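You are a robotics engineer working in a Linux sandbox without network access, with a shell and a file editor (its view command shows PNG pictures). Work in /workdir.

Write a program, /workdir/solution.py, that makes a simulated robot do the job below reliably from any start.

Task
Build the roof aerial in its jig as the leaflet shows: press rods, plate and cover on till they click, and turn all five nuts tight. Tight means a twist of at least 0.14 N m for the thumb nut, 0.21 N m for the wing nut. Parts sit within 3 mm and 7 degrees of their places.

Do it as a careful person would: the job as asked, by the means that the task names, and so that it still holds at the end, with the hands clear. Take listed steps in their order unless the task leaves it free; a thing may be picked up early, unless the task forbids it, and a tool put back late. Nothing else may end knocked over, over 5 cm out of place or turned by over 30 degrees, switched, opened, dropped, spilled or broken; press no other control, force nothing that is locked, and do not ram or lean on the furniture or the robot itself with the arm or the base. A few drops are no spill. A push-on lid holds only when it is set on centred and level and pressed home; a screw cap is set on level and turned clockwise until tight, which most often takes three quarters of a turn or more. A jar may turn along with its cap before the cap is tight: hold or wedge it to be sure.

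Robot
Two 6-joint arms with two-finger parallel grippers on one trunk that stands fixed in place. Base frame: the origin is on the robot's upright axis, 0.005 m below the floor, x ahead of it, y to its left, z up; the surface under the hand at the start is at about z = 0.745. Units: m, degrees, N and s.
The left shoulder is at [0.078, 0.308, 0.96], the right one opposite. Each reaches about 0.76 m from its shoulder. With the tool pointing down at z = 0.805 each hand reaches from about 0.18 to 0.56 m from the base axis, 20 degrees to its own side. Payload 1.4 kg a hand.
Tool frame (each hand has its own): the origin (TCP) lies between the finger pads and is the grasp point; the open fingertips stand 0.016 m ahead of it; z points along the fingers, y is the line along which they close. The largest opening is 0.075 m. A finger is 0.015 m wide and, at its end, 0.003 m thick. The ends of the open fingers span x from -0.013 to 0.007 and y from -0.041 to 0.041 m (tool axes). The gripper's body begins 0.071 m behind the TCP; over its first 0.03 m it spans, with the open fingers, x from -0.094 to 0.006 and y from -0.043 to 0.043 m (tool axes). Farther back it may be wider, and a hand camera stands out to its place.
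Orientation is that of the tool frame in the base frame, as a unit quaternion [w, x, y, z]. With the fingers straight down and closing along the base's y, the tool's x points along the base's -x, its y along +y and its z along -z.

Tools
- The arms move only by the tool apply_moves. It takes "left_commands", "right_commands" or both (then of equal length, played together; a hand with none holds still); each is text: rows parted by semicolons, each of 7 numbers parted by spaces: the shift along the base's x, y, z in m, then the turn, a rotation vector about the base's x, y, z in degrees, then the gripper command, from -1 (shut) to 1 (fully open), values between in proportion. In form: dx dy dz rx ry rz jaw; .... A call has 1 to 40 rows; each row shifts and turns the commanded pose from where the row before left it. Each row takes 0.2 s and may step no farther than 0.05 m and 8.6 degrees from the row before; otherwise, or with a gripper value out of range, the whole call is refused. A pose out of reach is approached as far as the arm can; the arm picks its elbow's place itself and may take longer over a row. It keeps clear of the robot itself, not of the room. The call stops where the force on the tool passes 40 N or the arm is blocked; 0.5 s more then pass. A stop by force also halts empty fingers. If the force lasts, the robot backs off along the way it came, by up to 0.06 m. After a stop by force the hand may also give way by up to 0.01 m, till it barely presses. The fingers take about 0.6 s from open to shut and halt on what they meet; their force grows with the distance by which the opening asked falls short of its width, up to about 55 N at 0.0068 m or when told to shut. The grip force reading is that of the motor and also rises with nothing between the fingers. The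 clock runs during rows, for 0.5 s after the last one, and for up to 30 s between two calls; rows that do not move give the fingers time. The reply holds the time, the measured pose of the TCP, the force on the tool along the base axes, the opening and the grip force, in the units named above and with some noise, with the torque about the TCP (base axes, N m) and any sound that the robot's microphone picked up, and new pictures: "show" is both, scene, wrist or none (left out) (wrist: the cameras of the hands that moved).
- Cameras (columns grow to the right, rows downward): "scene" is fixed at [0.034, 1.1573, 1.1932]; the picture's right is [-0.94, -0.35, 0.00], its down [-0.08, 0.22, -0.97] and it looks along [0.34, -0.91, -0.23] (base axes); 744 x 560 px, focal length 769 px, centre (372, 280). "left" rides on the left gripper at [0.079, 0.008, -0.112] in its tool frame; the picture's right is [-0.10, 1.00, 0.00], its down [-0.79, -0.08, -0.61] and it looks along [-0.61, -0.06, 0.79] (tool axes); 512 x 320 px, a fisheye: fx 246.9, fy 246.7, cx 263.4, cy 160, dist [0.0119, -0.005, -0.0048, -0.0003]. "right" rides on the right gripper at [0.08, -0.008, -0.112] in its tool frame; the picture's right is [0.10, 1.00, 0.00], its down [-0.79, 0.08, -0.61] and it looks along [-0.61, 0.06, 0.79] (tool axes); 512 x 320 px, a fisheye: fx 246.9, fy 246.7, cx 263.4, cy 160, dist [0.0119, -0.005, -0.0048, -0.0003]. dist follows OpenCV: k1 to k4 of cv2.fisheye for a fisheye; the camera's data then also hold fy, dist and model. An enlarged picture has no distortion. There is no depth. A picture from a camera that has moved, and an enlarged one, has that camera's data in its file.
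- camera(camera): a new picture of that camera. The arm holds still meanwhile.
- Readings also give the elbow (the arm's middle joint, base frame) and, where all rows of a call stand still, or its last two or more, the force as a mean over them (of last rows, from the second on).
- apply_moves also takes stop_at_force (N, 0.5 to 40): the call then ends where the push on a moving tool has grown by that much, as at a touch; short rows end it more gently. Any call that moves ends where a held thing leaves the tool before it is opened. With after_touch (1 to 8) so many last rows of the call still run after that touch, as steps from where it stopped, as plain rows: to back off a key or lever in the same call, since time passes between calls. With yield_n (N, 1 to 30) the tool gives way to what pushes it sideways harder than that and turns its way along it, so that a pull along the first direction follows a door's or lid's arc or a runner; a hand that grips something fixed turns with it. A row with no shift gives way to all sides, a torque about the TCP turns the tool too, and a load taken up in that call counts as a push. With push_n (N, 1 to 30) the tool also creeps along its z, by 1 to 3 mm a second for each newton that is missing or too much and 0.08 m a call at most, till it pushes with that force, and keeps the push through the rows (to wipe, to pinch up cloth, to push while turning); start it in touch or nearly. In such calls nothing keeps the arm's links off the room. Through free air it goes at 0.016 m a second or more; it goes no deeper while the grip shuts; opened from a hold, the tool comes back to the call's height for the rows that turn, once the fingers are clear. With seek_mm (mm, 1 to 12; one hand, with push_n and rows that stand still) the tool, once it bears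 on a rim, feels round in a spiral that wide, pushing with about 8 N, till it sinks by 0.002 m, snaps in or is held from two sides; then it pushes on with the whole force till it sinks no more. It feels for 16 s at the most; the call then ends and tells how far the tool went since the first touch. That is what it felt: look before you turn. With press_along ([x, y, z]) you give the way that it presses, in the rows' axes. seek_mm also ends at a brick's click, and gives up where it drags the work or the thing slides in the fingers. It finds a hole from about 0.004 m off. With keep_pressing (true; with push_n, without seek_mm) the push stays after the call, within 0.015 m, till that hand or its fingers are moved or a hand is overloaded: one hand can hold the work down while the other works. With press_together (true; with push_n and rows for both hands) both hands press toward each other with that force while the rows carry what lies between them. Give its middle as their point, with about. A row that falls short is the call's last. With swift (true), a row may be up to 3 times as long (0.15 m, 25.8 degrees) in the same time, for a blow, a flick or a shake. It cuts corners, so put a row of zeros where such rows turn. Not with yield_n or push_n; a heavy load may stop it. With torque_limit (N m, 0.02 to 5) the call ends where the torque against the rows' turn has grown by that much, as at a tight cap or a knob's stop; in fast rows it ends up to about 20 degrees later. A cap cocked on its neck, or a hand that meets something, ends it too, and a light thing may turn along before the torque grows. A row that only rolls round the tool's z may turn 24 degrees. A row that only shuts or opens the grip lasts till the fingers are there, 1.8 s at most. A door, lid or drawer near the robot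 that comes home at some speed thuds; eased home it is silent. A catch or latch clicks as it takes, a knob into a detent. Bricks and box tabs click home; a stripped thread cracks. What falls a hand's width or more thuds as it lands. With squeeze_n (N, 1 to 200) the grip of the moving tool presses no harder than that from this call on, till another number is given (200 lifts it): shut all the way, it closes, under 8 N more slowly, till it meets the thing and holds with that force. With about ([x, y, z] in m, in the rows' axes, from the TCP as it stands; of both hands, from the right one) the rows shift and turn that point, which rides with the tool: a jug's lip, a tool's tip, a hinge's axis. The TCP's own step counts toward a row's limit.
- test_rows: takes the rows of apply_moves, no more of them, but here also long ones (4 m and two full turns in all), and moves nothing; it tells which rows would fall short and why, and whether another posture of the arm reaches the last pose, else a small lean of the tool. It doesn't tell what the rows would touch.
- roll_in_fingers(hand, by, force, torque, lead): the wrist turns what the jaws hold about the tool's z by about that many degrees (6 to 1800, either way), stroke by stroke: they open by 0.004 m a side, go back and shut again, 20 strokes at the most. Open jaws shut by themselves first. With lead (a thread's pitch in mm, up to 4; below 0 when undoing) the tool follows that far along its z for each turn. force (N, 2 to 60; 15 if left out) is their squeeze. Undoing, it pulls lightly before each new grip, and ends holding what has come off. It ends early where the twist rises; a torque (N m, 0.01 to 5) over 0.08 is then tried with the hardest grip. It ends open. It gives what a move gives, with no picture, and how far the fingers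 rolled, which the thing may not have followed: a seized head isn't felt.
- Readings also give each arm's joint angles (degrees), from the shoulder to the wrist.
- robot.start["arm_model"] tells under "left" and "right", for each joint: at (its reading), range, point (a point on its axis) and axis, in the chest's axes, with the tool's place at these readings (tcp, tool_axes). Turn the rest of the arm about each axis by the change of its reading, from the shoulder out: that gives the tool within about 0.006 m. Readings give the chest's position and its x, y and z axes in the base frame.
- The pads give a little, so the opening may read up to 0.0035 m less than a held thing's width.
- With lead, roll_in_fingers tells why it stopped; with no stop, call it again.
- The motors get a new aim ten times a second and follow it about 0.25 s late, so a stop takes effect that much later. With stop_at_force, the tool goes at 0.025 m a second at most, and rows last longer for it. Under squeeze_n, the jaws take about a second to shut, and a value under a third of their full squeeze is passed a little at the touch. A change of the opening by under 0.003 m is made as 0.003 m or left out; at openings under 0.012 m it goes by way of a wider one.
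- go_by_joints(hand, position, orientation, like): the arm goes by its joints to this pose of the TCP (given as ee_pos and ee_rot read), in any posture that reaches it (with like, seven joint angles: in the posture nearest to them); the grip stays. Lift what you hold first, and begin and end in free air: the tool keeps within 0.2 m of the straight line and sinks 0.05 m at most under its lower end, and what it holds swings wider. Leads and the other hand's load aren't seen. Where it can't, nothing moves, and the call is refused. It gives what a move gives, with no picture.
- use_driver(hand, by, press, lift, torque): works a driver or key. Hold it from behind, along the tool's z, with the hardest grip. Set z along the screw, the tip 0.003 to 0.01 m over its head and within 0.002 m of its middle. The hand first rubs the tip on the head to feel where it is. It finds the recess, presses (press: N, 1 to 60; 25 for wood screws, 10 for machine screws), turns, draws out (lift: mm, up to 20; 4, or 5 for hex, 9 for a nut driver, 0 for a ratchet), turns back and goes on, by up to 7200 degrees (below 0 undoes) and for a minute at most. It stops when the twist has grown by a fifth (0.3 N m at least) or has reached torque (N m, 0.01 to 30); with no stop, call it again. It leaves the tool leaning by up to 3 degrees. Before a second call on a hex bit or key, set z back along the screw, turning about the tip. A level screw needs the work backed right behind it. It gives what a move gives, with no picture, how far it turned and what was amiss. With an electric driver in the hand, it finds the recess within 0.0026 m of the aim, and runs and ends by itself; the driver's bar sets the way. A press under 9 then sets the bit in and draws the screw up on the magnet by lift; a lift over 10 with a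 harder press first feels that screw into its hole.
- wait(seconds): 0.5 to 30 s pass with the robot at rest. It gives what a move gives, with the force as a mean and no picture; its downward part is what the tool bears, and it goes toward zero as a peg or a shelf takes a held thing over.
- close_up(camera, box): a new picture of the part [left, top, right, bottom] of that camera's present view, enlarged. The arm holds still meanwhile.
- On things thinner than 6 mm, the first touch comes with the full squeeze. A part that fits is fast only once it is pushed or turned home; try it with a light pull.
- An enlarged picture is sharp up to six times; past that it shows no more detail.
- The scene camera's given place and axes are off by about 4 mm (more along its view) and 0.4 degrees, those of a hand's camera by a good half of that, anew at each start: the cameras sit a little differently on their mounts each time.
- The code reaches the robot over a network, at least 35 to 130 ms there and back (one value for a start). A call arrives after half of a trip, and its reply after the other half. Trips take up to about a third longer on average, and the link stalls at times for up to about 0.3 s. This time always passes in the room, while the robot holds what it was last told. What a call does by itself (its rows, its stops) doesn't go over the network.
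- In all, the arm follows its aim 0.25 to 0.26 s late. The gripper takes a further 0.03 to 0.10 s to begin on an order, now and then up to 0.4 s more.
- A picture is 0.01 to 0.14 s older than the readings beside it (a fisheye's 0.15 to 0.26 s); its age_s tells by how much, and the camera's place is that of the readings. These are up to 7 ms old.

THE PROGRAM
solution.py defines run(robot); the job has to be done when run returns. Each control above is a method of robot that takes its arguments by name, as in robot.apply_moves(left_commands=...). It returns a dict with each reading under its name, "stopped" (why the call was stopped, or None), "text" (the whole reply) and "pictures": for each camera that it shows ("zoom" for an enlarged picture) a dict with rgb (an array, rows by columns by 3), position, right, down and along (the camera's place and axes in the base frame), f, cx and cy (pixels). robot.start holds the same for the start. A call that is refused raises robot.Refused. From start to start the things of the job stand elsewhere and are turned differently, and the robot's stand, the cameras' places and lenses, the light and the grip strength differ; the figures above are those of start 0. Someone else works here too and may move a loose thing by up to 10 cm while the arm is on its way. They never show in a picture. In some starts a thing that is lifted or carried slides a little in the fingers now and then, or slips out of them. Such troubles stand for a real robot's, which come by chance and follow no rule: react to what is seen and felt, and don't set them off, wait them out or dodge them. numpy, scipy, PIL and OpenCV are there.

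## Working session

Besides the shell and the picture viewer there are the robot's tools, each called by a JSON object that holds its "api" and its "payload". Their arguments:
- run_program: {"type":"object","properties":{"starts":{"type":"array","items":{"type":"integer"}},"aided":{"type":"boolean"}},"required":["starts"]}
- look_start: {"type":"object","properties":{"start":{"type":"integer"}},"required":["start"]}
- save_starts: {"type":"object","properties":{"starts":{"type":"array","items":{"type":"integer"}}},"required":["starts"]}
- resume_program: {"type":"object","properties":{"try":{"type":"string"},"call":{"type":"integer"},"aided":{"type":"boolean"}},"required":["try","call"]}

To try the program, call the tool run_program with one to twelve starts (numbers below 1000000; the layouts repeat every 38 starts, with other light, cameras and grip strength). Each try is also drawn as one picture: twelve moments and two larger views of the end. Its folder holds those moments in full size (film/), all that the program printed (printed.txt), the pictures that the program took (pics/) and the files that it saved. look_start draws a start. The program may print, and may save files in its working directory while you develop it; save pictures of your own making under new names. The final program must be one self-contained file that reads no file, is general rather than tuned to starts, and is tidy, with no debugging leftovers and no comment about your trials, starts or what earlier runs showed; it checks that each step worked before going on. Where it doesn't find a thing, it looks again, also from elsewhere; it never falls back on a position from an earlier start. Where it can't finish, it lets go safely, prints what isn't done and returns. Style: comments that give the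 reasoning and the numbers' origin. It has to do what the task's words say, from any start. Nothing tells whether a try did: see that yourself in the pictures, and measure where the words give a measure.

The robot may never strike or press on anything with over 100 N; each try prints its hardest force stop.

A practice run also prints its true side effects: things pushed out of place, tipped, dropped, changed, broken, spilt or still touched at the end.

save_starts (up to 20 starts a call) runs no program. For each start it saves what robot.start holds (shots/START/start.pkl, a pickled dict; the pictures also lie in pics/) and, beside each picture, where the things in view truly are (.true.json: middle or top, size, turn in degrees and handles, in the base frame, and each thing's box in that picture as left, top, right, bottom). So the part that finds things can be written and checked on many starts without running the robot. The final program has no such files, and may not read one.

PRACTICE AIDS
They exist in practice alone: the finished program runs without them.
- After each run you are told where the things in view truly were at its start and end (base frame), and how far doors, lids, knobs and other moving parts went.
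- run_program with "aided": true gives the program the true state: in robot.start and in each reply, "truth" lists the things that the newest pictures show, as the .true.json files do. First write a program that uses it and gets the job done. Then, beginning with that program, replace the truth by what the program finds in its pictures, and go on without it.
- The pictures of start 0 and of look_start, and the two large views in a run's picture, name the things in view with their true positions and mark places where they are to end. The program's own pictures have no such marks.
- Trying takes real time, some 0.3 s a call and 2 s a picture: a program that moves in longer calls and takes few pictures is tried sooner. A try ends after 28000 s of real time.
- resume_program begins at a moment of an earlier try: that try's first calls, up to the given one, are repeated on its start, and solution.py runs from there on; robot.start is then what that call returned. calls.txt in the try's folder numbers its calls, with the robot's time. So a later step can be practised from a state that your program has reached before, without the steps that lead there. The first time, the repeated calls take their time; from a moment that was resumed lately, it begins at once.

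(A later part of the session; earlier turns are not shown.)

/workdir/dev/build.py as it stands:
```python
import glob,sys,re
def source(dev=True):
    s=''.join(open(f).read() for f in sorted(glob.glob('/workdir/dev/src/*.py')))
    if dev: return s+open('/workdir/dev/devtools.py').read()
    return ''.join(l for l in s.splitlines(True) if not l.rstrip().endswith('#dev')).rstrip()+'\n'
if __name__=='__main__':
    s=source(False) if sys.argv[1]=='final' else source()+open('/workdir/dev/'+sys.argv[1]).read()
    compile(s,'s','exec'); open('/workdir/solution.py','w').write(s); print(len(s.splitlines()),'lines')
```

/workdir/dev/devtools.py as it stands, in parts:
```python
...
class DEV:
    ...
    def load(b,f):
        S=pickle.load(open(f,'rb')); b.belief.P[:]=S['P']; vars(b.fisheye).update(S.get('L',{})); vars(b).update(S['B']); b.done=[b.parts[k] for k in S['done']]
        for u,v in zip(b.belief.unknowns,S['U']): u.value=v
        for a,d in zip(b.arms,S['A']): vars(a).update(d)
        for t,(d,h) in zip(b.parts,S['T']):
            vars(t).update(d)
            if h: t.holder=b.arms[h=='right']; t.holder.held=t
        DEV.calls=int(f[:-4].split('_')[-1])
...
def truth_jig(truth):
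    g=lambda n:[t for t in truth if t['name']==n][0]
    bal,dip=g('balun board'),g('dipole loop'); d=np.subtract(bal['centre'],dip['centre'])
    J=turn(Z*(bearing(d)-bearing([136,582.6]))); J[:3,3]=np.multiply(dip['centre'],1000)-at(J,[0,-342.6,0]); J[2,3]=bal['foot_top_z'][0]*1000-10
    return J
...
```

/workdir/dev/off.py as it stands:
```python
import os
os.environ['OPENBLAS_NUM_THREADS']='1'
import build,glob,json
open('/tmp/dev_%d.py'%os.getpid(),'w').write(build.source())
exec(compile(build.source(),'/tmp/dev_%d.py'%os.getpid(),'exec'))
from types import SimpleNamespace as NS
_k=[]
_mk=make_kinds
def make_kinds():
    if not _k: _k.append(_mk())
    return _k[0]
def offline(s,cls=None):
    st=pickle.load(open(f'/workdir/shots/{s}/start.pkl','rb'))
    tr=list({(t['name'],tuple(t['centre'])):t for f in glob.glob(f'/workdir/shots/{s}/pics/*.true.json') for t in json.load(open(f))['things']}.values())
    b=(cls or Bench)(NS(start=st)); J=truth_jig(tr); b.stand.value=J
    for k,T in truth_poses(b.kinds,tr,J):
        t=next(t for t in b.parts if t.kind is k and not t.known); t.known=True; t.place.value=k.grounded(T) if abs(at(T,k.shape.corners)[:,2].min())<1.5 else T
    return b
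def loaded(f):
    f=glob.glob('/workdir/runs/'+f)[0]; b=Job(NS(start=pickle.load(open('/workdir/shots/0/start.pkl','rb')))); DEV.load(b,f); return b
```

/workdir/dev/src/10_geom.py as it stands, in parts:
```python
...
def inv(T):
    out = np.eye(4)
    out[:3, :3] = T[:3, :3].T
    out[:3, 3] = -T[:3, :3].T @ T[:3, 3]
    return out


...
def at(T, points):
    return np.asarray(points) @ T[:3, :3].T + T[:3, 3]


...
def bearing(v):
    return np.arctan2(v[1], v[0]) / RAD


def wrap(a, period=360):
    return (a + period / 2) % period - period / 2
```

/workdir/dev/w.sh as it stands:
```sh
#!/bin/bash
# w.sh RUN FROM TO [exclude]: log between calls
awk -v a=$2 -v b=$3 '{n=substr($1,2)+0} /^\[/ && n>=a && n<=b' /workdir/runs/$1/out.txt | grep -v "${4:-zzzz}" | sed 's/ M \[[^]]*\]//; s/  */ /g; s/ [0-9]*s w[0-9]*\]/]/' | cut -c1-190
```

View /workdir/dev/m.png

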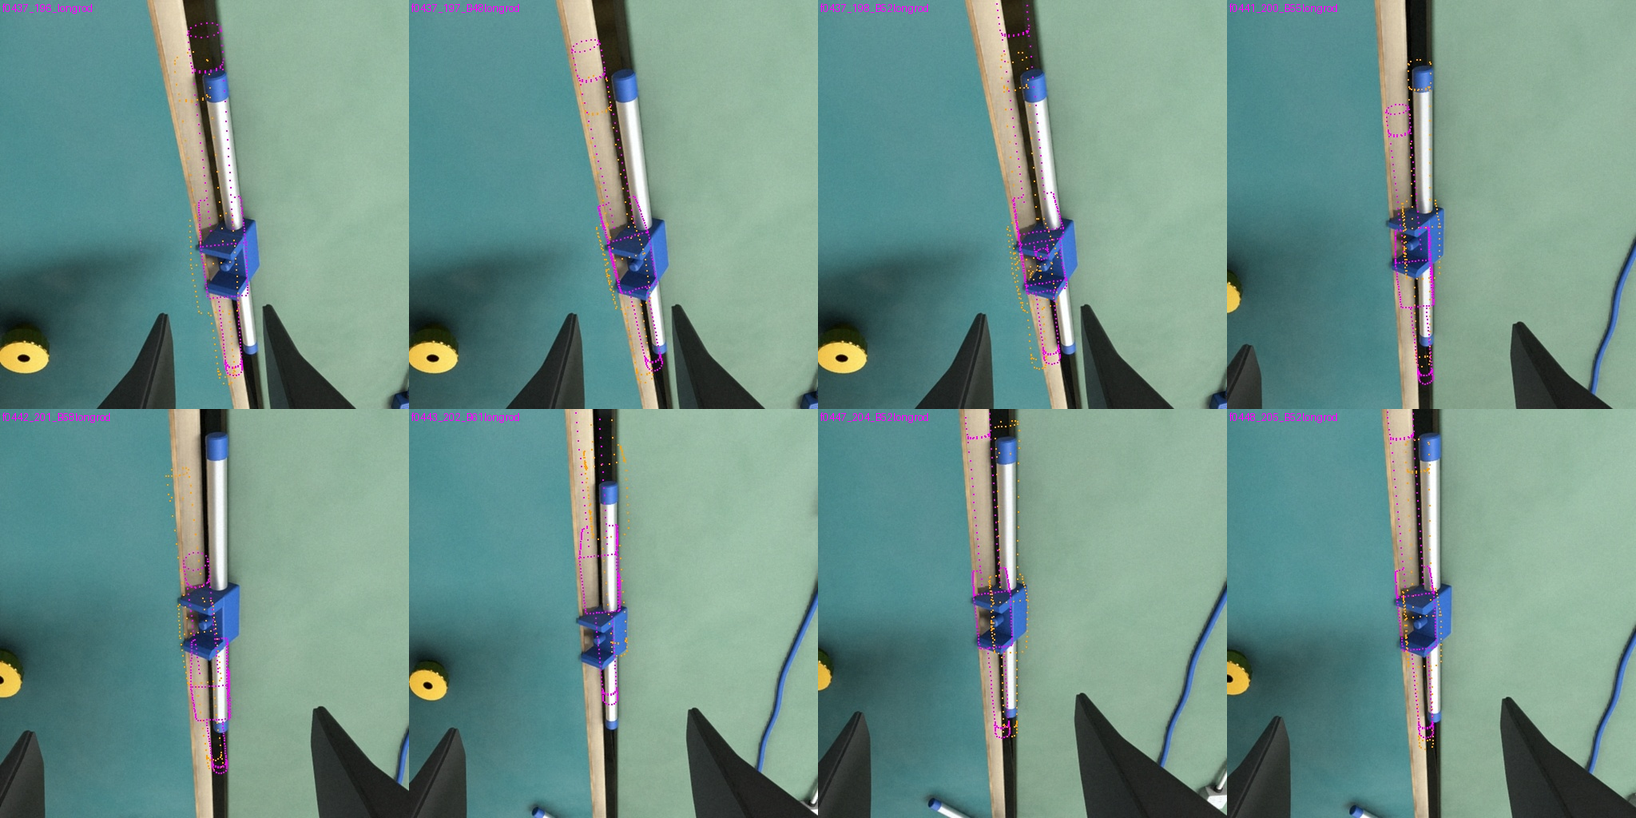

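```bash
cd /workdir/dev; cat > t46.py <<'E'
from off import *
for s in list(range(20))+list(range(38,58)):
    tr=list({(t['name'],tuple(t['centre'])):t for f in glob.glob(f'/workdir/shots/{s}/pics/*.true.json') for t in json.load(open(f))['things']}.values())
    J=truth_jig(tr); o=[]
    for t in tr:
        if 'rod' in t['name']:
            c=at(inv(J),np.multiply(t['centre'],1000))
            if c[1]>470 or t['centre'][0]>0.66: o.append('%s %s tilt %s yaw %.0f z %s x %.0f'%(t['name'][0],c.round(),t['tilt'],wrap(t['yaw']-bearing(J[:3,0]),360),np.multiply(t['foot_top_z'],1000)-J[2,3],t['centre'][0]*1000))
    if o: print(s,' | '.join(o).replace('.',''))
E
python t46.py | sed 's/  */ /g'; ./w.sh 042_start6 195 430 "swing\|jig sc\|aim \|lift" | grep -A200 "STEP 2" | grep "plan\|gap\|MISHAP\|DONE\|fit.*medium rod sc\|blob" | grep -v "sink\|seen" | cut -c1-150 | head -64
```

```text
0 s [216 291 8] tilt 90 yaw -32 z [ 0 16] x 720
1 s [151 478 8] tilt 90 yaw -81 z [ 0 16] x 573
2 s [214 327 8] tilt 90 yaw 42 z [ 0 16] x 697
3 l [ 99 472 8] tilt 90 yaw -98 z [ 0 16] x 486
6 m [221 300 8] tilt 90 yaw -63 z [ 0 16] x 724 | m [-107 505 -2] tilt 122 yaw -90 z [-16 11] x 379
7 m [-91 479 8] tilt 90 yaw 97 z [ 0 16] x 209
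10 m [-129 506 -1] tilt 85 yaw 62 z [-18 16] x 254 | l [ 74 499 2] tilt 69 yaw 89 z [-21 25] x 457
11 m [-52 516 -2] tilt 85 yaw -72 z [-18 15] x 373
13 s [ 81 497 4] tilt 81 yaw 90 z [-20 28] x 501
14 l [153 498 1] tilt 62 yaw 90 z [-13 16] x 513
15 s [ 62 473 8] tilt 90 yaw 46 z [ 0 16] x 575 | s [203 292 8] tilt 90 yaw 36 z [ 0 16] x 715 | m [-126 480 8] tilt 90 yaw -10 z [ 0 16] x 387
18 l [-57 496 -1] tilt 140 yaw 90 z [-17 14] x 496 | l [157 479 8] tilt 90 yaw 107 z [ 0 16] x 709
19 m [ 59 478 8] tilt 90 yaw 69 z [ 0 16] x 490
38 s [216 291 8] tilt 90 yaw -32 z [ 0 16] x 720
39 s [151 478 8] tilt 90 yaw -81 z [ 0 16] x 573
40 s [214 327 8] tilt 90 yaw 42 z [ 0 16] x 697
41 l [ 98 472 8] tilt 90 yaw -98 z [ 0 16] x 486
44 m [221 300 8] tilt 90 yaw -62 z [ 0 16] x 663 | m [-104 501 2] tilt 74 yaw 72 z [-21 25] x 543 | l [128 440 8] tilt 90 yaw 86 z [ 0 16] x 682
45 m [-92 479 8] tilt 90 yaw 97 z [ 0 17] x 327
48 m [-129 506 -1] tilt 85 yaw 62 z [-18 16] x 254 | l [ 74 499 2] tilt 69 yaw 89 z [-21 25] x 457
49 m [210 335 8] tilt 90 yaw -27 z [ 0 16] x 678 | m [-52 517 -1] tilt 85 yaw -72 z [-18 15] x 426
51 s [ 81 497 4] tilt 81 yaw 90 z [-20 28] x 501
52 l [153 498 1] tilt 62 yaw 90 z [-13 16] x 512
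53 s [ 62 473 8] tilt 90 yaw 46 z [ 0 16] x 575 | s [203 292 8] tilt 90 yaw 36 z [ 0 16] x 715 | m [-126 480 8] tilt 90 yaw -10 z [ 0 16] x 387
56 l [-57 496 -1] tilt 140 yaw 90 z [-16 14] x 496 | l [157 479 8] tilt 90 yaw 107 z [ 0 17] x 709
57 m [ 59 478 8] tilt 90 yaw 69 z [ 0 16] x 490
[197] plan medium rod 1.49 left final [-122.1 494. 1.6] -> [ 0. 203.6 36. ] up 13 0 w 16.0 tip [-0. -1. 14.6] lean 12 10
[197] plan medium rod 12.26 left via [214.3 311.5 8.1] -> [-98.5 -86.7 8. ] up 90 90 w 62.5 tip [ 2.9 37.8 12.4] lean 48 48
[197] plan medium rod 5.87 right via [-129.5 318.3 8.1] -> [-105. 102. 1.7] up 90 12 w 7.99 tip [-4.2 26. 18. ] lean 20 58
[199] fit 115 l medium rod sc 0.63 len 306 d [-1.6 0.5 -3. ] [ 0.3 -0.4 0.5] sur 3.58
[202] gap 0.0 16.0 41.5
[204] MISHAP the fingers missed it
[204] plan medium rod 1.49 left final [-122. 494.5 -1.4] -> [ 0. 203.6 36. ] up 13 0 w 16.0 tip [-0. -1. 14.6] lean 12 10
[204] plan medium rod 12.26 left via [214.5 311.4 8.1] -> [-98.5 -86.7 8. ] up 90 90 w 62.5 tip [ 2.9 37.8 12.4] lean 48 48
[204] plan medium rod 5.87 right via [-129.5 318.3 8.1] -> [-105. 102. 1.7] up 90 12 w 7.99 tip [-4.2 26. 18. ] lean 20 58
[206] fit 116 l medium rod sc 0.59 len 267 d [-3.1 -0. -0. ] [ 0.2 0.1 -0.2] sur None
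[206] blob 117 [-120. 492.] 0 None [('medium rod', 0.47, 301, 96, 0)]
[206] blob 118 [-120. 492.] 0 None [('medium rod', 0.61, 306, 99, 0)]
[211] gap 0.0 16.0 41.8
[213] MISHAP the fingers missed it
[213] plan medium rod 1.5 left final [-125.5 494.5 -0.9] -> [ 0. 203.6 36. ] up 14 0 w 16.0 tip [-0. -1. 14.6] lean 13 10
[213] plan medium rod 12.26 left via [214.5 311.4 8.1] -> [-98.5 -86.7 8. ] up 90 90 w 62.5 tip [ 2.9 37.8 12.4] lean 48 48
[213] plan medium rod 5.87 right via [-129.5 318.3 8.1] -> [-105. 102. 1.7] up 90 12 w 7.99 tip [-4.2 26. 18. ] lean 20 58
[215] fit 119 l medium rod sc 0.63 len 306 d [-0.2 0.1 -0.4] [ 0.1 -0. 0.3] sur 0.45
[218] gap 0.0 16.0 41.8
[220] MISHAP the fingers missed it
[220] plan medium rod 1.5 left final [-125.6 494.6 -1.2] -> [ 0. 203.6 36. ] up 14 0 w 16.0 tip [-0. -1. 14.6] lean 13 10
[220] plan medium rod 12.26 left via [214.5 311.4 8.1] -> [-98.5 -86.7 8. ] up 90 90 w 62.5 tip [ 2.9 37.8 12.4] lean 48 48
[220] plan medium rod 5.87 right via [-129.5 318.3 8.1] -> [-105. 102. 1.7] up 90 12 w 7.99 tip [-4.2 26. 18. ] lean 20 58
[222] fit 120 l medium rod sc 0.61 len 267 d [0. 0.1 0. ] [ 0.2 -0.1 -0.2] sur None
[222] blob 121 [-124. 492.] 0 None [('medium rod', 0.45, 301, 96, 0)]
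[222] blob 122 [-124. 492.] 0 None [('medium rod', 0.59, 305, 99, 0)]
[225] gap 0.0 16.0 41.2
[227] MISHAP the fingers missed it
[227] plan medium rod 1.48 left final [-128.8 492.5 4.2] -> [ 0. 203.6 36. ] up 11 0 w 16.0 tip [-0. -1. 14.6] lean 11 10
[227] plan medium rod 12.26 left via [214.5 311.4 8.1] -> [-98.5 -86.7 8. ] up 90 90 w 62.5 tip [ 2.9 37.8 12.4] lean 48 48
[227] plan medium rod 5.87 right via [-129.5 318.3 8.1] -> [-105. 102. 1.7] up 90 12 w 7.99 tip [-4.2 26. 18. ] lean 20 58
[229] fit 123 l medium rod sc 0.51 len 302 d [ 1. 2.6 -0.5] [-0.4 -0.5 6.5] sur None
[229] blob 124 [-128. 490.] 0 None [('medium rod', 0.55, 308, 100, 0)]
[229] blob 125 [-128. 490.] 0 None [('medium rod', 0.59, 306, 100, 0)]
[232] gap 0.0 16.0 41.4
[234] MISHAP the fingers missed it
[234] plan medium rod 1.45 left final [-125.6 494.6 -3.4] -> [ 0. 203.6 36. ] up 8 0 w 16.0 tip [-0. -1. 14.6] lean 9 10
[234] plan medium rod 12.26 left via [214.5 311.4 8.1] -> [-98.5 -86.7 8. ] up 90 90 w 62.5 tip [ 2.9 37.8 12.4] lean 48 48
[234] plan medium rod 5.87 right via [-129.5 318.3 8.1] -> [-105. 102. 1.7] up 90 12 w 7.99 tip [-4.2 26. 18. ] lean 20 58
[236] fit 126 l medium rod sc 0.59 len 306 d [ 0.7 1. -0.3] [0.3 0.2 0.3] sur None
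[236] blob 127 [-124. 493.] 0 None [('medium rod', 0.54, 308, 100, 0)]
[236] blob 128 [-124. 493.] 0 None [('medium rod', 0.58, 306, 100, 0)]
[240] gap 0.0 16.0 41.4
[242] MISHAP the fingers missed it
[242] plan medium rod 1.42 left final [-127. 493.6 0.4] -> [ 0. 203.6 36. ] up 6 0 w 16.0 tip [-0. -1. 14.6] lean 5 10
[242] plan medium rod 12.26 left via [214.5 311.4 8.1] -> [-98.5 -86.7 8. ] up 90 90 w 62.5 tip [ 2.9 37.8 12.4] lean 48 48
[242] plan medium rod 5.86 right via [-129.5 318.3 8.1] -> [-105. 102. 1.7] up 90 12 w 7.99 tip [-4.2 26. 18. ] lean 20 58
[244] fit 129 l medium rod sc 0.55 len 306 d [ 1.8 1. -1.8] [-0.8 -0.9 2.3] sur None
[244] blob 130 [-126. 493.] 0 None [('medium rod', 0.5, 298, 100, 4)]
[244] blob 131 [-126. 493.] 0 None [('medium rod', 0.55, 297, 100, 4)]
[244] MISHAP it lies otherwise than it seemed
[244] plan medium rod 10.35 left via [-141.6 494.7 21.3] -> [-145. 122. 26.] up 167 180 w 27.6 tip [-0. 0. 9.5] lean 13 0
[244] plan medium rod 12.16 left via [214.5 311.4 8.1] -> [-85. 445. 8.] up 90 90 w 62.5 tip [ 2.9 37.8 12.4] lean 48 48
[244] plan medium rod 5.86 right via [-129.5 318.3 8.1] -> [-105. 102. 1.7] up 90 12 w 7.99 tip [-4.2 26. 18. ] lean 20 58
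[248] fit 132 r medium rod sc 0.75 len 252 d [2.7 1.1 2. ] [ 0.3 0.3 -0.1] sur 2.18
[258] gap 6.7 7.99 54.1
[264] down [-0.9 0.8 0.7 0.1 -0.1 0.1] F [0.2, -0.1, 0.9] gap 6.7
[267] fit 135 r medium rod sc 0.75 len 257 d [-0.5 0.3 1. ] [ 0.1 0.2 -0.6] sur 0.88
[267] plan medium rod 1.46 left final [-104.8 102.4 0. ] -> [ 0. 203.6 36. ] up 0 0 w 16.0 tip [-0. 1. 14.6] lean 10 10
[271] fit 136 l medium rod sc 0.81 len 266 d [ 0.6 -0.8 0. ] [-0.1 0. 0.6] sur 1.35
[276] gap 14.8 16.0 53.9
[292] fit 146 l medium rod sc 0.78 len 290 d [ 0.2 -0.4 0.4] [-0.3 0.3 -0. ] sur 0.48
[294] fit 149 l medium rod sc 0.79 len 284 d [-0. 0.2 -0.2] [-0. -0. -0.2] sur 0.89
[302] fit 152 l medium rod sc 0.78 len 283 d [ 0. -0.2 -0.9] [ 0.1 0.1 -0. ] sur 0.39
```

```bash
cd /workdir/dev; sed -n '/^class Picture/,$p' src/30_view.py; ls ../runs/042_start18/pics | sed -n '200,206p'; cat ../runs/042_start18/pics/$(ls ../runs/042_start18/pics | grep zoom.json | sed -n 50p); grep -c . ../runs/042_start18/calls.txt; sed -n '436,443p' ../runs/042_start18/calls.txt; ls ../runs/042_start18/pics | tail -2; ls t*.py | tr '\n' ' '; grep -l "zoom" t*.py
```

```text
class Picture(Lens):
    """A picture with its colour gradients."""

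    DIRECTIONS = 12

    def __init__(self, picture):
        super().__init__(picture)
        self.rgb = np.asarray(picture["rgb"], np.float32)
        # On a log scale an edge is as strong in the shade as in the light.
        self.log = np.log(self.rgb + 25)
        self.dx, self.dy, self.grain = self.gradients(cv2.GaussianBlur(self.log, (0, 0), 0.9))
        self.edge_maps = {}
        # Green over red and blue over green, as logs: a colour cast only shifts them.
        self.chroma = np.diff(np.log(cv2.GaussianBlur(self.rgb, (0, 0), 1) + 6))

    @staticmethod
    def gradients(image):
        dx = cv2.Scharr(image, -1, 1, 0, scale=1 / 32)
        dy = cv2.Scharr(image, -1, 0, 1, scale=1 / 32)
        return dx, dy, max(float(np.median(norm(dx[::3, ::3], axis=2))), 0.004)

    @staticmethod
    def edginess(across, along, grain):
        """From 0 to 1: how clearly squared gradients show an edge of one direction."""
        return across / (across + (5 * grain) ** 2) * (across / (across + along + 1e-12)) ** 3

    def edges_near(self, uv, normals, reach):
        """The clearest edges across each sample: their offsets (px) and clearness."""
        steps = np.arange(-reach, reach + 1)
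        tangents = normals[:, ::-1] * [-1, 1]
        line = uv[:, None] + steps[:, None] * normals[:, None]
        dx, dy = (sum(sample(g, line + k * tangents[:, None]) for k in (-1.5, 0, 1.5)) / 3
                  for g in (self.dx, self.dy))
        nx, ny = normals.T[:, :, None, None]
        across, along = ((dx * nx + dy * ny) ** 2).sum(2), ((dy * nx - dx * ny) ** 2).sum(2)
        size = np.sqrt(across)
        before, here, after = size[:, :-2], size[:, 1:-1], size[:, 2:]
        clear = self.edginess(across, along, self.grain)[:, 1:-1] * ((here >= before) & (here > after))
        offsets = steps[1:-1] + (0.5 * (after - before) / (2 * here - before - after).clip(1e-9)).clip(-1, 1)
        best = np.argsort(-clear, 1)[:, :6]
        return np.take_along_axis(offsets, best, 1), np.take_along_axis(clear, best, 1)

    def edge_map(self, step):
        """Per direction, how near an edge each block of step x step pixels is."""
        if step not in self.edge_maps:
            fine = max(1, step // 2)
            small = cv2.resize(self.log, None, fx=1 / fine, fy=1 / fine, interpolation=cv2.INTER_AREA)
            dx, dy, grain = self.gradients(cv2.GaussianBlur(small, (0, 0), 0.7))
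            xx, xy, yy = (dx * dx).sum(2), (dx * dy).sum(2), (dy * dy).sum(2)
            maps = []
            for a in np.arange(self.DIRECTIONS) * np.pi / self.DIRECTIONS:
                c, s = float(np.cos(a)), float(np.sin(a))
                across = c * c * xx + 2 * c * s * xy + s * s * yy
                m = cv2.dilate(self.edginess(across, xx + yy - across, 1.5 * grain), np.ones((3, 3)))
                m = cv2.resize(m, None, fx=fine / step, fy=fine / step, interpolation=cv2.INTER_AREA)
                # Taking off part of the local mean keeps clutter from matching everything.
                maps.append(m - 0.5 * cv2.blur(m, (11, 11)))
            self.edge_maps[step] = np.array(maps)
        return self.edge_maps[step]

    def shift_scores(self, uv, normals, weights, step, reach):
        """How well the samples meet edges when shifted by up to reach blocks."""
        maps = np.pad(self.edge_map(step), ((0, 0), (2 * reach + 2,) * 2, (2 * reach + 2,) * 2))
        windows = np.lib.stride_tricks.sliding_window_view(maps, (2 * reach + 1,) * 2, (1, 2))
        direction = np.round(np.arctan2(normals[:, 1], normals[:, 0]) / np.pi * self.DIRECTIONS)
        cell = (np.floor((uv + 0.5) / step) + reach + 2).astype(int)
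        cell = cell.clip(0, np.array(windows.shape[2:0:-1]) - 1)
        picked = windows[direction.astype(int) % self.DIRECTIONS, cell[:, 1], cell[:, 0]]
        return np.tensordot(weights.astype(np.float32), picked, 1)

    def trace(self, T, points, tangents):
        """Edge samples of a shape at pose T (camera axes), as the picture shows them.

        Returns their pixels, their normals, and by how many pixels each moves along
        its normal when the shape is nudged in its own axes.
        """
        seen = at(T, points)
        uv = self.pixels(seen)
        slope = np.stack([self.pixels(seen + 0.01 * axis) - uv for axis in T[:3, :3].T], 1) * 100
        normals = unit(np.einsum("nk,nkp->np", tangents, slope))[:, ::-1] * [-1, 1]
        by_shift = np.einsum("np,nkp->nk", normals, slope)
        return uv, normals, np.c_[by_shift, np.cross(points, by_shift) * RAD]

174_zoom.png
182_zoom.json
182_zoom.png
193_zoom.json
193_zoom.png
195_zoom.json
195_zoom.png
{"position": [0.4176, -0.3532, 1.0049], "right": [0.0039, 0.9998, -0.0167], "down": [0.4194, 0.0135, 0.9077], "along": [0.9078, -0.0105, -0.4193], "f": 400.1, "cx": 461.4, "cy": 402.1, "age_s": 0.174}617
436 553.2 s apply_moves
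437 553.4 s close_up
438 556.3 s apply_moves
439 556.4 s close_up
440 556.6 s camera
441 556.8 s close_up
442 557.5 s close_up
443 558.1 s close_up
669_zoom.json
669_zoom.png
t1.py t10.py t11.py t12.py t13.py t14.py t15.py t16.py t17.py t18.py t19.py t2.py t20.py t21.py t22.py t23.py t24.py t25.py t26.py t27.py t28.py t29.py t3.py t30.py t31.py t32.py t4.py t40.py t41.py t42.py t43.py t44.py t45.py t46.py t5.py t6.py t7.py t8.py t9.py tcol.py tplan.py t4.py
```

```bash
cd /workdir/dev; cat t4.py | head -30; ls ../runs/042_start18/pics | grep png | sed -n '150,175p' | tr '\n' ' '; ls ../runs/042_start18/pics | grep -c png; grep -c "close_up\|camera" ../runs/042_start18/calls.txt; for r in ../runs/0[234]*; do [ -f $r/out.txt ] && grep -H "blob.* \(4[89][0-9]\|5[0-9][0-9]\)\.\]" $r/out.txt | cut -d: -f1 | uniq -c; done | tr '\n' ' '
```

```text
from cal1 import *
def ortho(pic,C,c,z,half,s):
    g=np.arange(-half,half,1/s); xx,yy=np.meshgrid(g,-g); P=np.stack([xx+c[0],yy+c[1],xx*0+z],-1)
    return sample(pic.rgb,pic.pixels(at(inv(C),P)))[...,::-1].astype(np.uint8).copy()
if __name__=='__main__':
  rows=[]
  for run in['../runs/004_start5','../runs/004_start10']:
    P,objs=pickle.load(open(run+'/cal2.pkl','rb')); J=objs[0][1]
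    xx,yy=np.meshgrid(np.arange(330,-270,-.7),np.arange(600,-560,-.7),indexing='ij'); G=np.stack([xx,yy,xx*0],-1); best=np.zeros(xx.shape); out=np.zeros((*xx.shape,3),np.uint8)
    for v in P:
        if v['score']<.5: continue
        C=inv(J)@v['T']; Q=at(inv(C),G); st=unit(C[:3,3]-G)[...,2]
        for c in v['pics']:
            pic=Lens({**c,'rgb':np.zeros((512,512))}); uv=pic.pixels(Q); sc=st*pic.shows(Q)*(uv[...,1]<380); k=sc>best; best[k]=sc[k]; out[k]=sample(cv2.imread(c['file']),uv)[k]
    for y in range(600,-560,-50):
        cv2.putText(out,str(y),(int((600-y)/.7),12),0,.4,(255,255,255))
        for x in range(300,-270,-50): cv2.circle(out,(int((600-y)/.7),int((330-x)/.7)),1,(255,0,255),-1); cv2.putText(out,str(x),(0,int((330-x)/.7)),0,.4,(255,255,255))
    rows.append(out)
  cv2.imwrite('a.png',np.vstack(rows))
  d='../runs/006_start16/pics/'
  cv2.imwrite('m.png',np.hstack([cv2.resize(cv2.imread(d+'%03d_zoom.png'%n)[y-110:y+110,x-110:x+110],None,fx=2,fy=2,interpolation=cv2.INTER_CUBIC) for n,x,y in[(25,340,250),(27,160,350),(34,360,310),(47,115,310)]]))
472_zoom.png 481_zoom.png 483_zoom.png 486_zoom.png 487_left.png 488_zoom.png 489_zoom.png 490_zoom.png 492_zoom.png 493_left.png 494_zoom.png 495_zoom.png 497_zoom.png 498_left.png 499_zoom.png 501_zoom.png 502_left.png 503_zoom.png 505_zoom.png 507_zoom.png 508_left.png 509_zoom.png 510_zoom.png 511_zoom.png 513_zoom.png 514_left.png 277
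274
      3 ../runs/020_start10/out.txt       1 ../runs/020_start45/out.txt       1 ../runs/031_start1/out.txt       1 ../runs/032_start1/out.txt       3 ../runs/038_start10/out.txt       1 ../runs/038_start3/out.txt       1 ../runs/039_start1/out.txt      10 ../runs/039_start14/out.txt       2 ../runs/040_start16/out.txt       4 ../runs/041_start13/out.txt       2 ../runs/041_start15/out.txt       1 ../runs/041_start7/out.txt      93 ../runs/042_start18/out.txt      19 ../runs/042_start6/out.txt 
```

```bash
cd /workdir/dev; wc -l src/*; cat conf; cat src/75_survey.py
```

```text
    97 src/10_geom.py
   148 src/20_shape.py
   140 src/25_parts.py
   125 src/30_view.py
    92 src/40_belief.py
   343 src/50_arm.py
   145 src/55_kinds.py
   112 src/60_sight.py
   224 src/65_bench.py
    90 src/67_path.py
   179 src/70_plan.py
   243 src/75_survey.py
   134 src/80_handle.py
   126 src/85_build.py
   139 src/87_screw.py
   135 src/90_job.py
  2472 total
dict(limit=900,fast=True)
# ----------------------------------------------------------------------------
# Finding the jig and the parts
# ----------------------------------------------------------------------------

# Places to look at, in two rounds: all over the mat, as high as the aerial,
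# and down into the strip that the boom hides from the robot.
STRIP = [(22, y, 8) for y in (-40, 60, -170, 190)]
LOOKOUTS = [[(x * s - 15, y, 62) for y, s in ((130, 1), (390, -1), (-110, 1), (-370, -1)) for x in (-115, 0, 115)] + STRIP,
            [(x, y, 62) for y in (450, 260, 60, -60, -240, -420) for x in (-165, -65, 35, 155)] + STRIP]


class Surveyor(Bench):
    def wide_view(self, arm):
        """A whole picture. It also gives the mat's colour, against which all others are judged."""
        picture = arm.snap()
        chroma = picture.chroma[::3, ::3].reshape(-1, 2)
        for _ in range(4):
            near = chroma[norm(chroma - arm.mat, axis=1) < 0.2]
            if len(near) > 200:
                arm.mat = np.median(near, 0)
        return picture

    def find_fingers(self, arm):
        """Measures how the camera sits on the hand, from the open fingers against the mat."""
        def predict():
            return arm.mount.estimate().inverse()

        for s in SIDES:
            shape = Shape([Solid((piece.points + Y * WIDEST / 2) * [1, s, 1]) for piece in FINGER.solids[:2]])
            picture = self.close_up(arm, [at(arm.pose(), [0, s * WIDEST / 2, 0])])
            fit = Fit(picture, shape, predict().T, self.belief.spread(predict()),
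                      lambda points: points[:, 2] > 0).best()
            DEV.show(fit, "fingers")  #dev
            if fit.score > 0.4:
                T, noise = fit.reading()
                self.belief.update(predict, T, noise + covariance(about(0.1, 2), shift(0, s * WIDEST / 2, 10)))
            DEV.say("fingers", arm.side, fit.score, as_six(inv(arm.given_mount) @ arm.mount.value))  #dev

    def rough_jig(self, arm, picture):
        """The jig's pose that best explains which pixels show mat, and the share that it explains."""
        pixels = np.mgrid[0:picture.size[0]:5, 0:picture.size[1]:5].reshape(2, -1).T
        rays = picture.rays(pixels)
        free = picture.shows(rays) & ~arm.hides(rays * 400, 5)
        rays, (u, v) = rays[free], pixels[free].T
        teal = norm(picture.chroma[v, u] - arm.mat, axis=1) < OFF_MAT
        guess = self.seen_by(arm, self.jig)
        root = np.linalg.cholesky(self.belief.spread(guess))

        def agreement(draw):
            camera = inv(guess.T @ nudge(root @ draw))
            ways = rays @ camera[:3, :3].T
            (x, y, _), (bx, by, _) = ((camera[:3, 3] + ways * (z - camera[2, 3]) / ways[:, 2:].clip(None, -0.01)).T
                                      for z in (0, BOOM_TOP - 5))
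            # The mat's outline, less the leaflet and the boom.
            mat = (abs(x - 86) < 264) & (abs(y - 5) < 477) & ((x < 196) | (abs(y - 12) > 216))
            return np.mean(teal == (mat & ((abs(bx) > 11) | (abs(by - 5) > 298))))

        # Draws poses at random, then again and again round the best tenth of them.
        random = np.random.default_rng(0)
        draws = random.normal(size=(3000, 6))
        for _ in range(20):
            best = np.array(sorted(draws, key=lambda d: 0.0005 * d @ d - agreement(d))[:50])
            draws = random.multivariate_normal(best.mean(0), 1.4 * np.cov(best.T), 500)
        return guess.T @ nudge(root @ best.mean(0)), agreement(best[0]) * (teal.mean() > 0.2)

    def sight_jig(self, arm, near, reach=150):
        """Measures the stretch of the jig nearest to a point."""
        y = np.clip(near[1], reach - 300, 300 - reach)
        picture = self.close_up(arm, [(0, y - reach, BOOM_TOP), (0, y + reach, BOOM_TOP)])
        return self.measure(arm, picture, self.jig)

    def find_jig(self):
        for arm in self.arms:
            arm.swing(arm.aside)
        for arm in self.arms:
            # Postures with the hand high over the table's middle, then its sides.
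            for heading in (-30, -5, -50):
                arm.swing(np.array([heading * arm.sign, 14, 78, 84, 0, -heading * arm.sign]))
                picture = self.wide_view(arm)
                T, share = self.rough_jig(arm, picture)
                fit = Fit(picture, self.jig.shape, T, covariance([7, 11, 8, 2, 3, 1]),
                          self.sight_test(arm, self.jig)).best()
                DEV.show(fit, "roughjig")  #dev
                DEV.say("rough jig", arm.side, share, fit.score, as_six(inv(T) @ fit.T))  #dev
                if share > 0.8 and fit.score > 0.45:
                    self.belief.update(lambda: self.seen_by(arm, self.jig), fit.T,
                                       covariance([2, 2, 3, 1, 6, 0.5], shift(0, 0, BOOM_TOP)))
                    if self.sight_jig(arm, Y * 150 * arm.sign):
                        break
            else:
                raise GiveUp("the jig isn't to be seen")
            self.find_fingers(arm)
            arm.swing(arm.aside)

    def aim_camera(self, point, distance, arms=None, but=None):
        """Takes the handier arm's camera to where it has a point in sight; returns that arm, if any."""
        options = []
        for arm in arms or self.arms:
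            ahead = bearing(point - arm.stand()[:3, 3])
            for yaw, lean, side in itertools.product((0, ahead / 2, ahead, -50, 50, -90, 90), range(-10, 41, 5), (0, -15, 15)):
                # The middle of what the fingers leave in view lies 17 degrees off the tool's axis.
                T = (shift(*point) @ turn(Z * yaw) @ turn(X * side) @ turn(Y * (180 - lean))
                     @ shift(*-arm.given_mount[:3, 3] - at(turn(Y * -17), Z * distance)))
                cost = self.reach_cost(arm, T) + (abs(lean + 5) + abs(side) + abs(yaw) / 3) / 100
                options.append((cost - 0.3 * (point[1] * arm.sign > 0), arm, T))
        cloud, least, best = self.cloud(), np.inf, None
        for cost, arm, T in sorted(options, key=lambda option: option[0]):
            if cost < least:
                cost += 5 * self.screened(arm, T, point, but)
            if cost < least and self.elbow_room(arm, T, cloud) > 15 and self.clearance(T, WIDEST, cloud) > 25:
                least, best, pose = cost, arm, T
        if best:
            DEV.say("aim", best.side, point, least, best.rough_angles(pose), self.screened(best, pose, point, but))  #dev
            best.opening = WIDEST
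            self.travel(best, pose)
        return best

    def blobs(self, arm, picture, near):
        """Points on whatever stands out from the mat and is no known thing, each with its blob's radius."""
        pitch = 2.5
        ground = np.mgrid[-195:260:pitch, -480:540:pitch, 8:9][..., 0].transpose(1, 2, 0)
        seen = at(inv(arm.pose() @ arm.mount.value), ground)
        clear = picture.shows(seen) & (norm((ground - near)[..., :2], axis=2) < 270)
        clear[clear] = self.sight_test(arm, margin=4)(seen[clear]) & (BACKDROP.distance(ground[clear]) > 14)
        tint = sample(picture.chroma, picture.pixels(seen)) - arm.mat

        def thick(mask, cells):
            return cv2.morphologyEx(np.uint8(mask), cv2.MORPH_OPEN, np.ones((cells, cells), np.uint8)) > 0

        def pieces(mask):
            count, labels, stats, _ = cv2.connectedComponentsWithStats(np.uint8(mask & clear))
            for k in sorted(range(1, count), key=lambda k: -stats[k, 4]):
                if stats[k, 4] * pitch ** 2 > 45:
                    (x, y), radius = cv2.minEnclosingCircle(np.float32(ground[labels == k][:, :2]))
                    yield np.array([x, y, 8]), radius, labels == k

        # A rod's clip also shows by its colour where the rod has rolled off the mat.
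        for colour in (RED, YELLOW, BLUE):
            for middle, _, _ in pieces(thick(has_colour(tint, colour), 3)):
                yield middle, 0
        other = (ground[..., 0] > -MAT[0]) & (abs(ground[..., 1]) < MAT[1]) & (norm(tint, axis=2) > OFF_MAT)
        DEV.masks(sample(picture.rgb, picture.pixels(seen)), [(0, has_colour(tint, c)) for c in (RED, YELLOW, BLUE)] + [(0, other)], clear)  #dev
        for middle, radius, mask in pieces(other):
            for core, _, _ in pieces(thick(mask, 7)):
                yield core, radius
            yield middle, radius

    def recognise(self, arm, picture, kind, middle, scatter, but=None, anyhow=False):
        """The best fit, if any, of a kind of part near a point, however it is turned and whichever way up.

        Unless anyhow, it lies flat on the mat or, if it is a thin one, on blocks.
        """
        camera = arm.pose() @ arm.mount.value
        in_sight = self.sight_test(arm, but)
        height, *doubt = (3, 8, 12, 12) if anyhow else (6, 5, 1.5, 1.5) if kind.propped else (0, 0.3, 1, 1)
        step = np.clip(6 / kind.shape.radius / RAD, 4, 15)
        blind = self.belief.spread(arm.camera().inverse())
        starts = []
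        for rest, order in kind.postures:
            centre = at(rest, kind.shape.middle)
            sight = middle - camera[:3, 3]
            place = camera[:3, 3] + sight * (min(centre[2], 20) + height - camera[2, 3]) / sight[2]
            for yaw in np.arange(0, 360 / order, step):
                P = shift(*place[:2], height) @ turn(Z * yaw) @ shift(*-centre[:2]) @ rest
                spread = covariance([scatter, scatter, *doubt, step], inv(rest) @ shift(*centre))
                fit = Fit(picture, kind.shape, inv(camera) @ P, spread + covariance(blind, inv(P)), in_sight)
                fit.kind, fit.place, fit.doubt = kind, P, spread
                starts += fit.shifted(rough=True)
        fits = [fit.refine() for fit in sorted(starts, key=lambda fit: -fit.score)[:3 * len(kind.postures) + 1]]
        for fit in fits:
            fit.score *= min(1, fit.share / 0.6) * self.colour_match(arm, fit)
            # A neighbour that looks alike isn't taken for it.
            middle = at(camera @ fit.T, kind.shape.middle)
            fit.score *= all(norm(middle - other.middle()) > 12 for other in self.standing(but))
        return sorted(fits, key=lambda fit: -fit.score)[:1]

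    def colour_match(self, arm, fit):
        """1 if no mat shows through the fitted shape and its main body has no other kind's colour."""
        def tints(points):
            points = at(fit.T, points)
            points = np.r_[points[:1], points[fit.picture.shows(points) & fit.in_sight(points)]]
            return sample(fit.picture.chroma, fit.picture.pixels(points[None]))[0] - arm.mat

        solid = np.mean(norm(tints(fit.shape.cloud), axis=1) > OFF_MAT * 0.7)
        body = tints(fit.shape.solids[0].surface(2))
        shares = {colour: has_colour(body, colour).mean() for colour in (RED, YELLOW, BLUE)}
        # Glare whitens brass and plastic alike, so only a wrong colour counts against a fit.
        wrong = max(share for colour, share in shares.items() if colour != fit.kind.colour)
        fit.note = int(solid * 100), int(wrong * 100)  #dev
        return min(1, solid / 0.55) * min(1, 1.2 - 0.5 * wrong)

    def adopt(self, arm, thing, fit):
        thing.known, thing.holder = True, None
        thing.place.reset(fit.place, fit.doubt)
        self.belief.update(lambda: self.seen_by(arm, thing), *fit.reading())

    def missing(self):
        return {t.kind: t for t in self.parts if not t.known}

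    def inspect(self, arm, near, anyhow=False):
        """Tries the missing parts on each blob round a point."""
        wide, tried = self.wide_view(arm), []
        while self.missing():
            for middle, radius in self.blobs(arm, wide, near):
                if norm((middle - near)[:2]) > 190 or any(
                        norm(middle - before) < 8 and (size or not radius) for before, size in tried):
                    continue
                tried.append((middle, radius))
                kinds = [k for k in self.kinds.values() if (k.shape.radius < 2.2 * radius + 12 if radius else k.is_rod)]
                if not set(kinds) & set(self.missing()):
                    continue
                picture = self.close_up(arm, [middle], min(max(k.shape.radius for k in kinds), 1.3 * radius or 80) + 12)
                loose = anyhow or middle[1] > MAT[1]
                # Of the shapes that fit, the one that explains the most edge is taken. Kinds that
                # aren't missing join in, so that one of them isn't mistaken for another.
                fits = []
                for kind in sorted(kinds, key=lambda k: k not in self.missing()):
                    if kind in self.missing() or any(f.score > CONVINCING for f in fits):
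                        fits += self.recognise(arm, picture, kind, middle, 4 + kind.shape.radius / 8, anyhow=loose)
                fit = max(fits, key=lambda f: (f.score - 0.55) * f.length, default=None)
                DEV.blob(middle, radius, None, fits, fit)  #dev
                if fit and fit.score > CONVINCING and fit.kind in self.missing():
                    self.adopt(arm, self.missing()[fit.kind], fit)
                    break
            else:
                return

    def search(self, kind=None, near=None):
        """Looks for all missing parts, or one of a kind: first round a point, then all over the mat."""
        def count():
            return sum(t.known for t in self.parts if t.kind is kind)

        before = count()
        rounds = [np.array(points, float) for points in LOOKOUTS]
        if near is not None:
            rounds = [[np.r_[near[:2], 8]]] * 2 + [sorted(points, key=lambda p: norm(p - near)) for points in rounds]
        for k, points in enumerate(rounds):
            for point in points:
                arm = self.missing() and count() == before and self.aim_camera(point, 220 if k % 2 else 260)
                if arm:
                    self.sight_jig(arm, point)
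                    self.inspect(arm, point, anyhow=k % 2)
```

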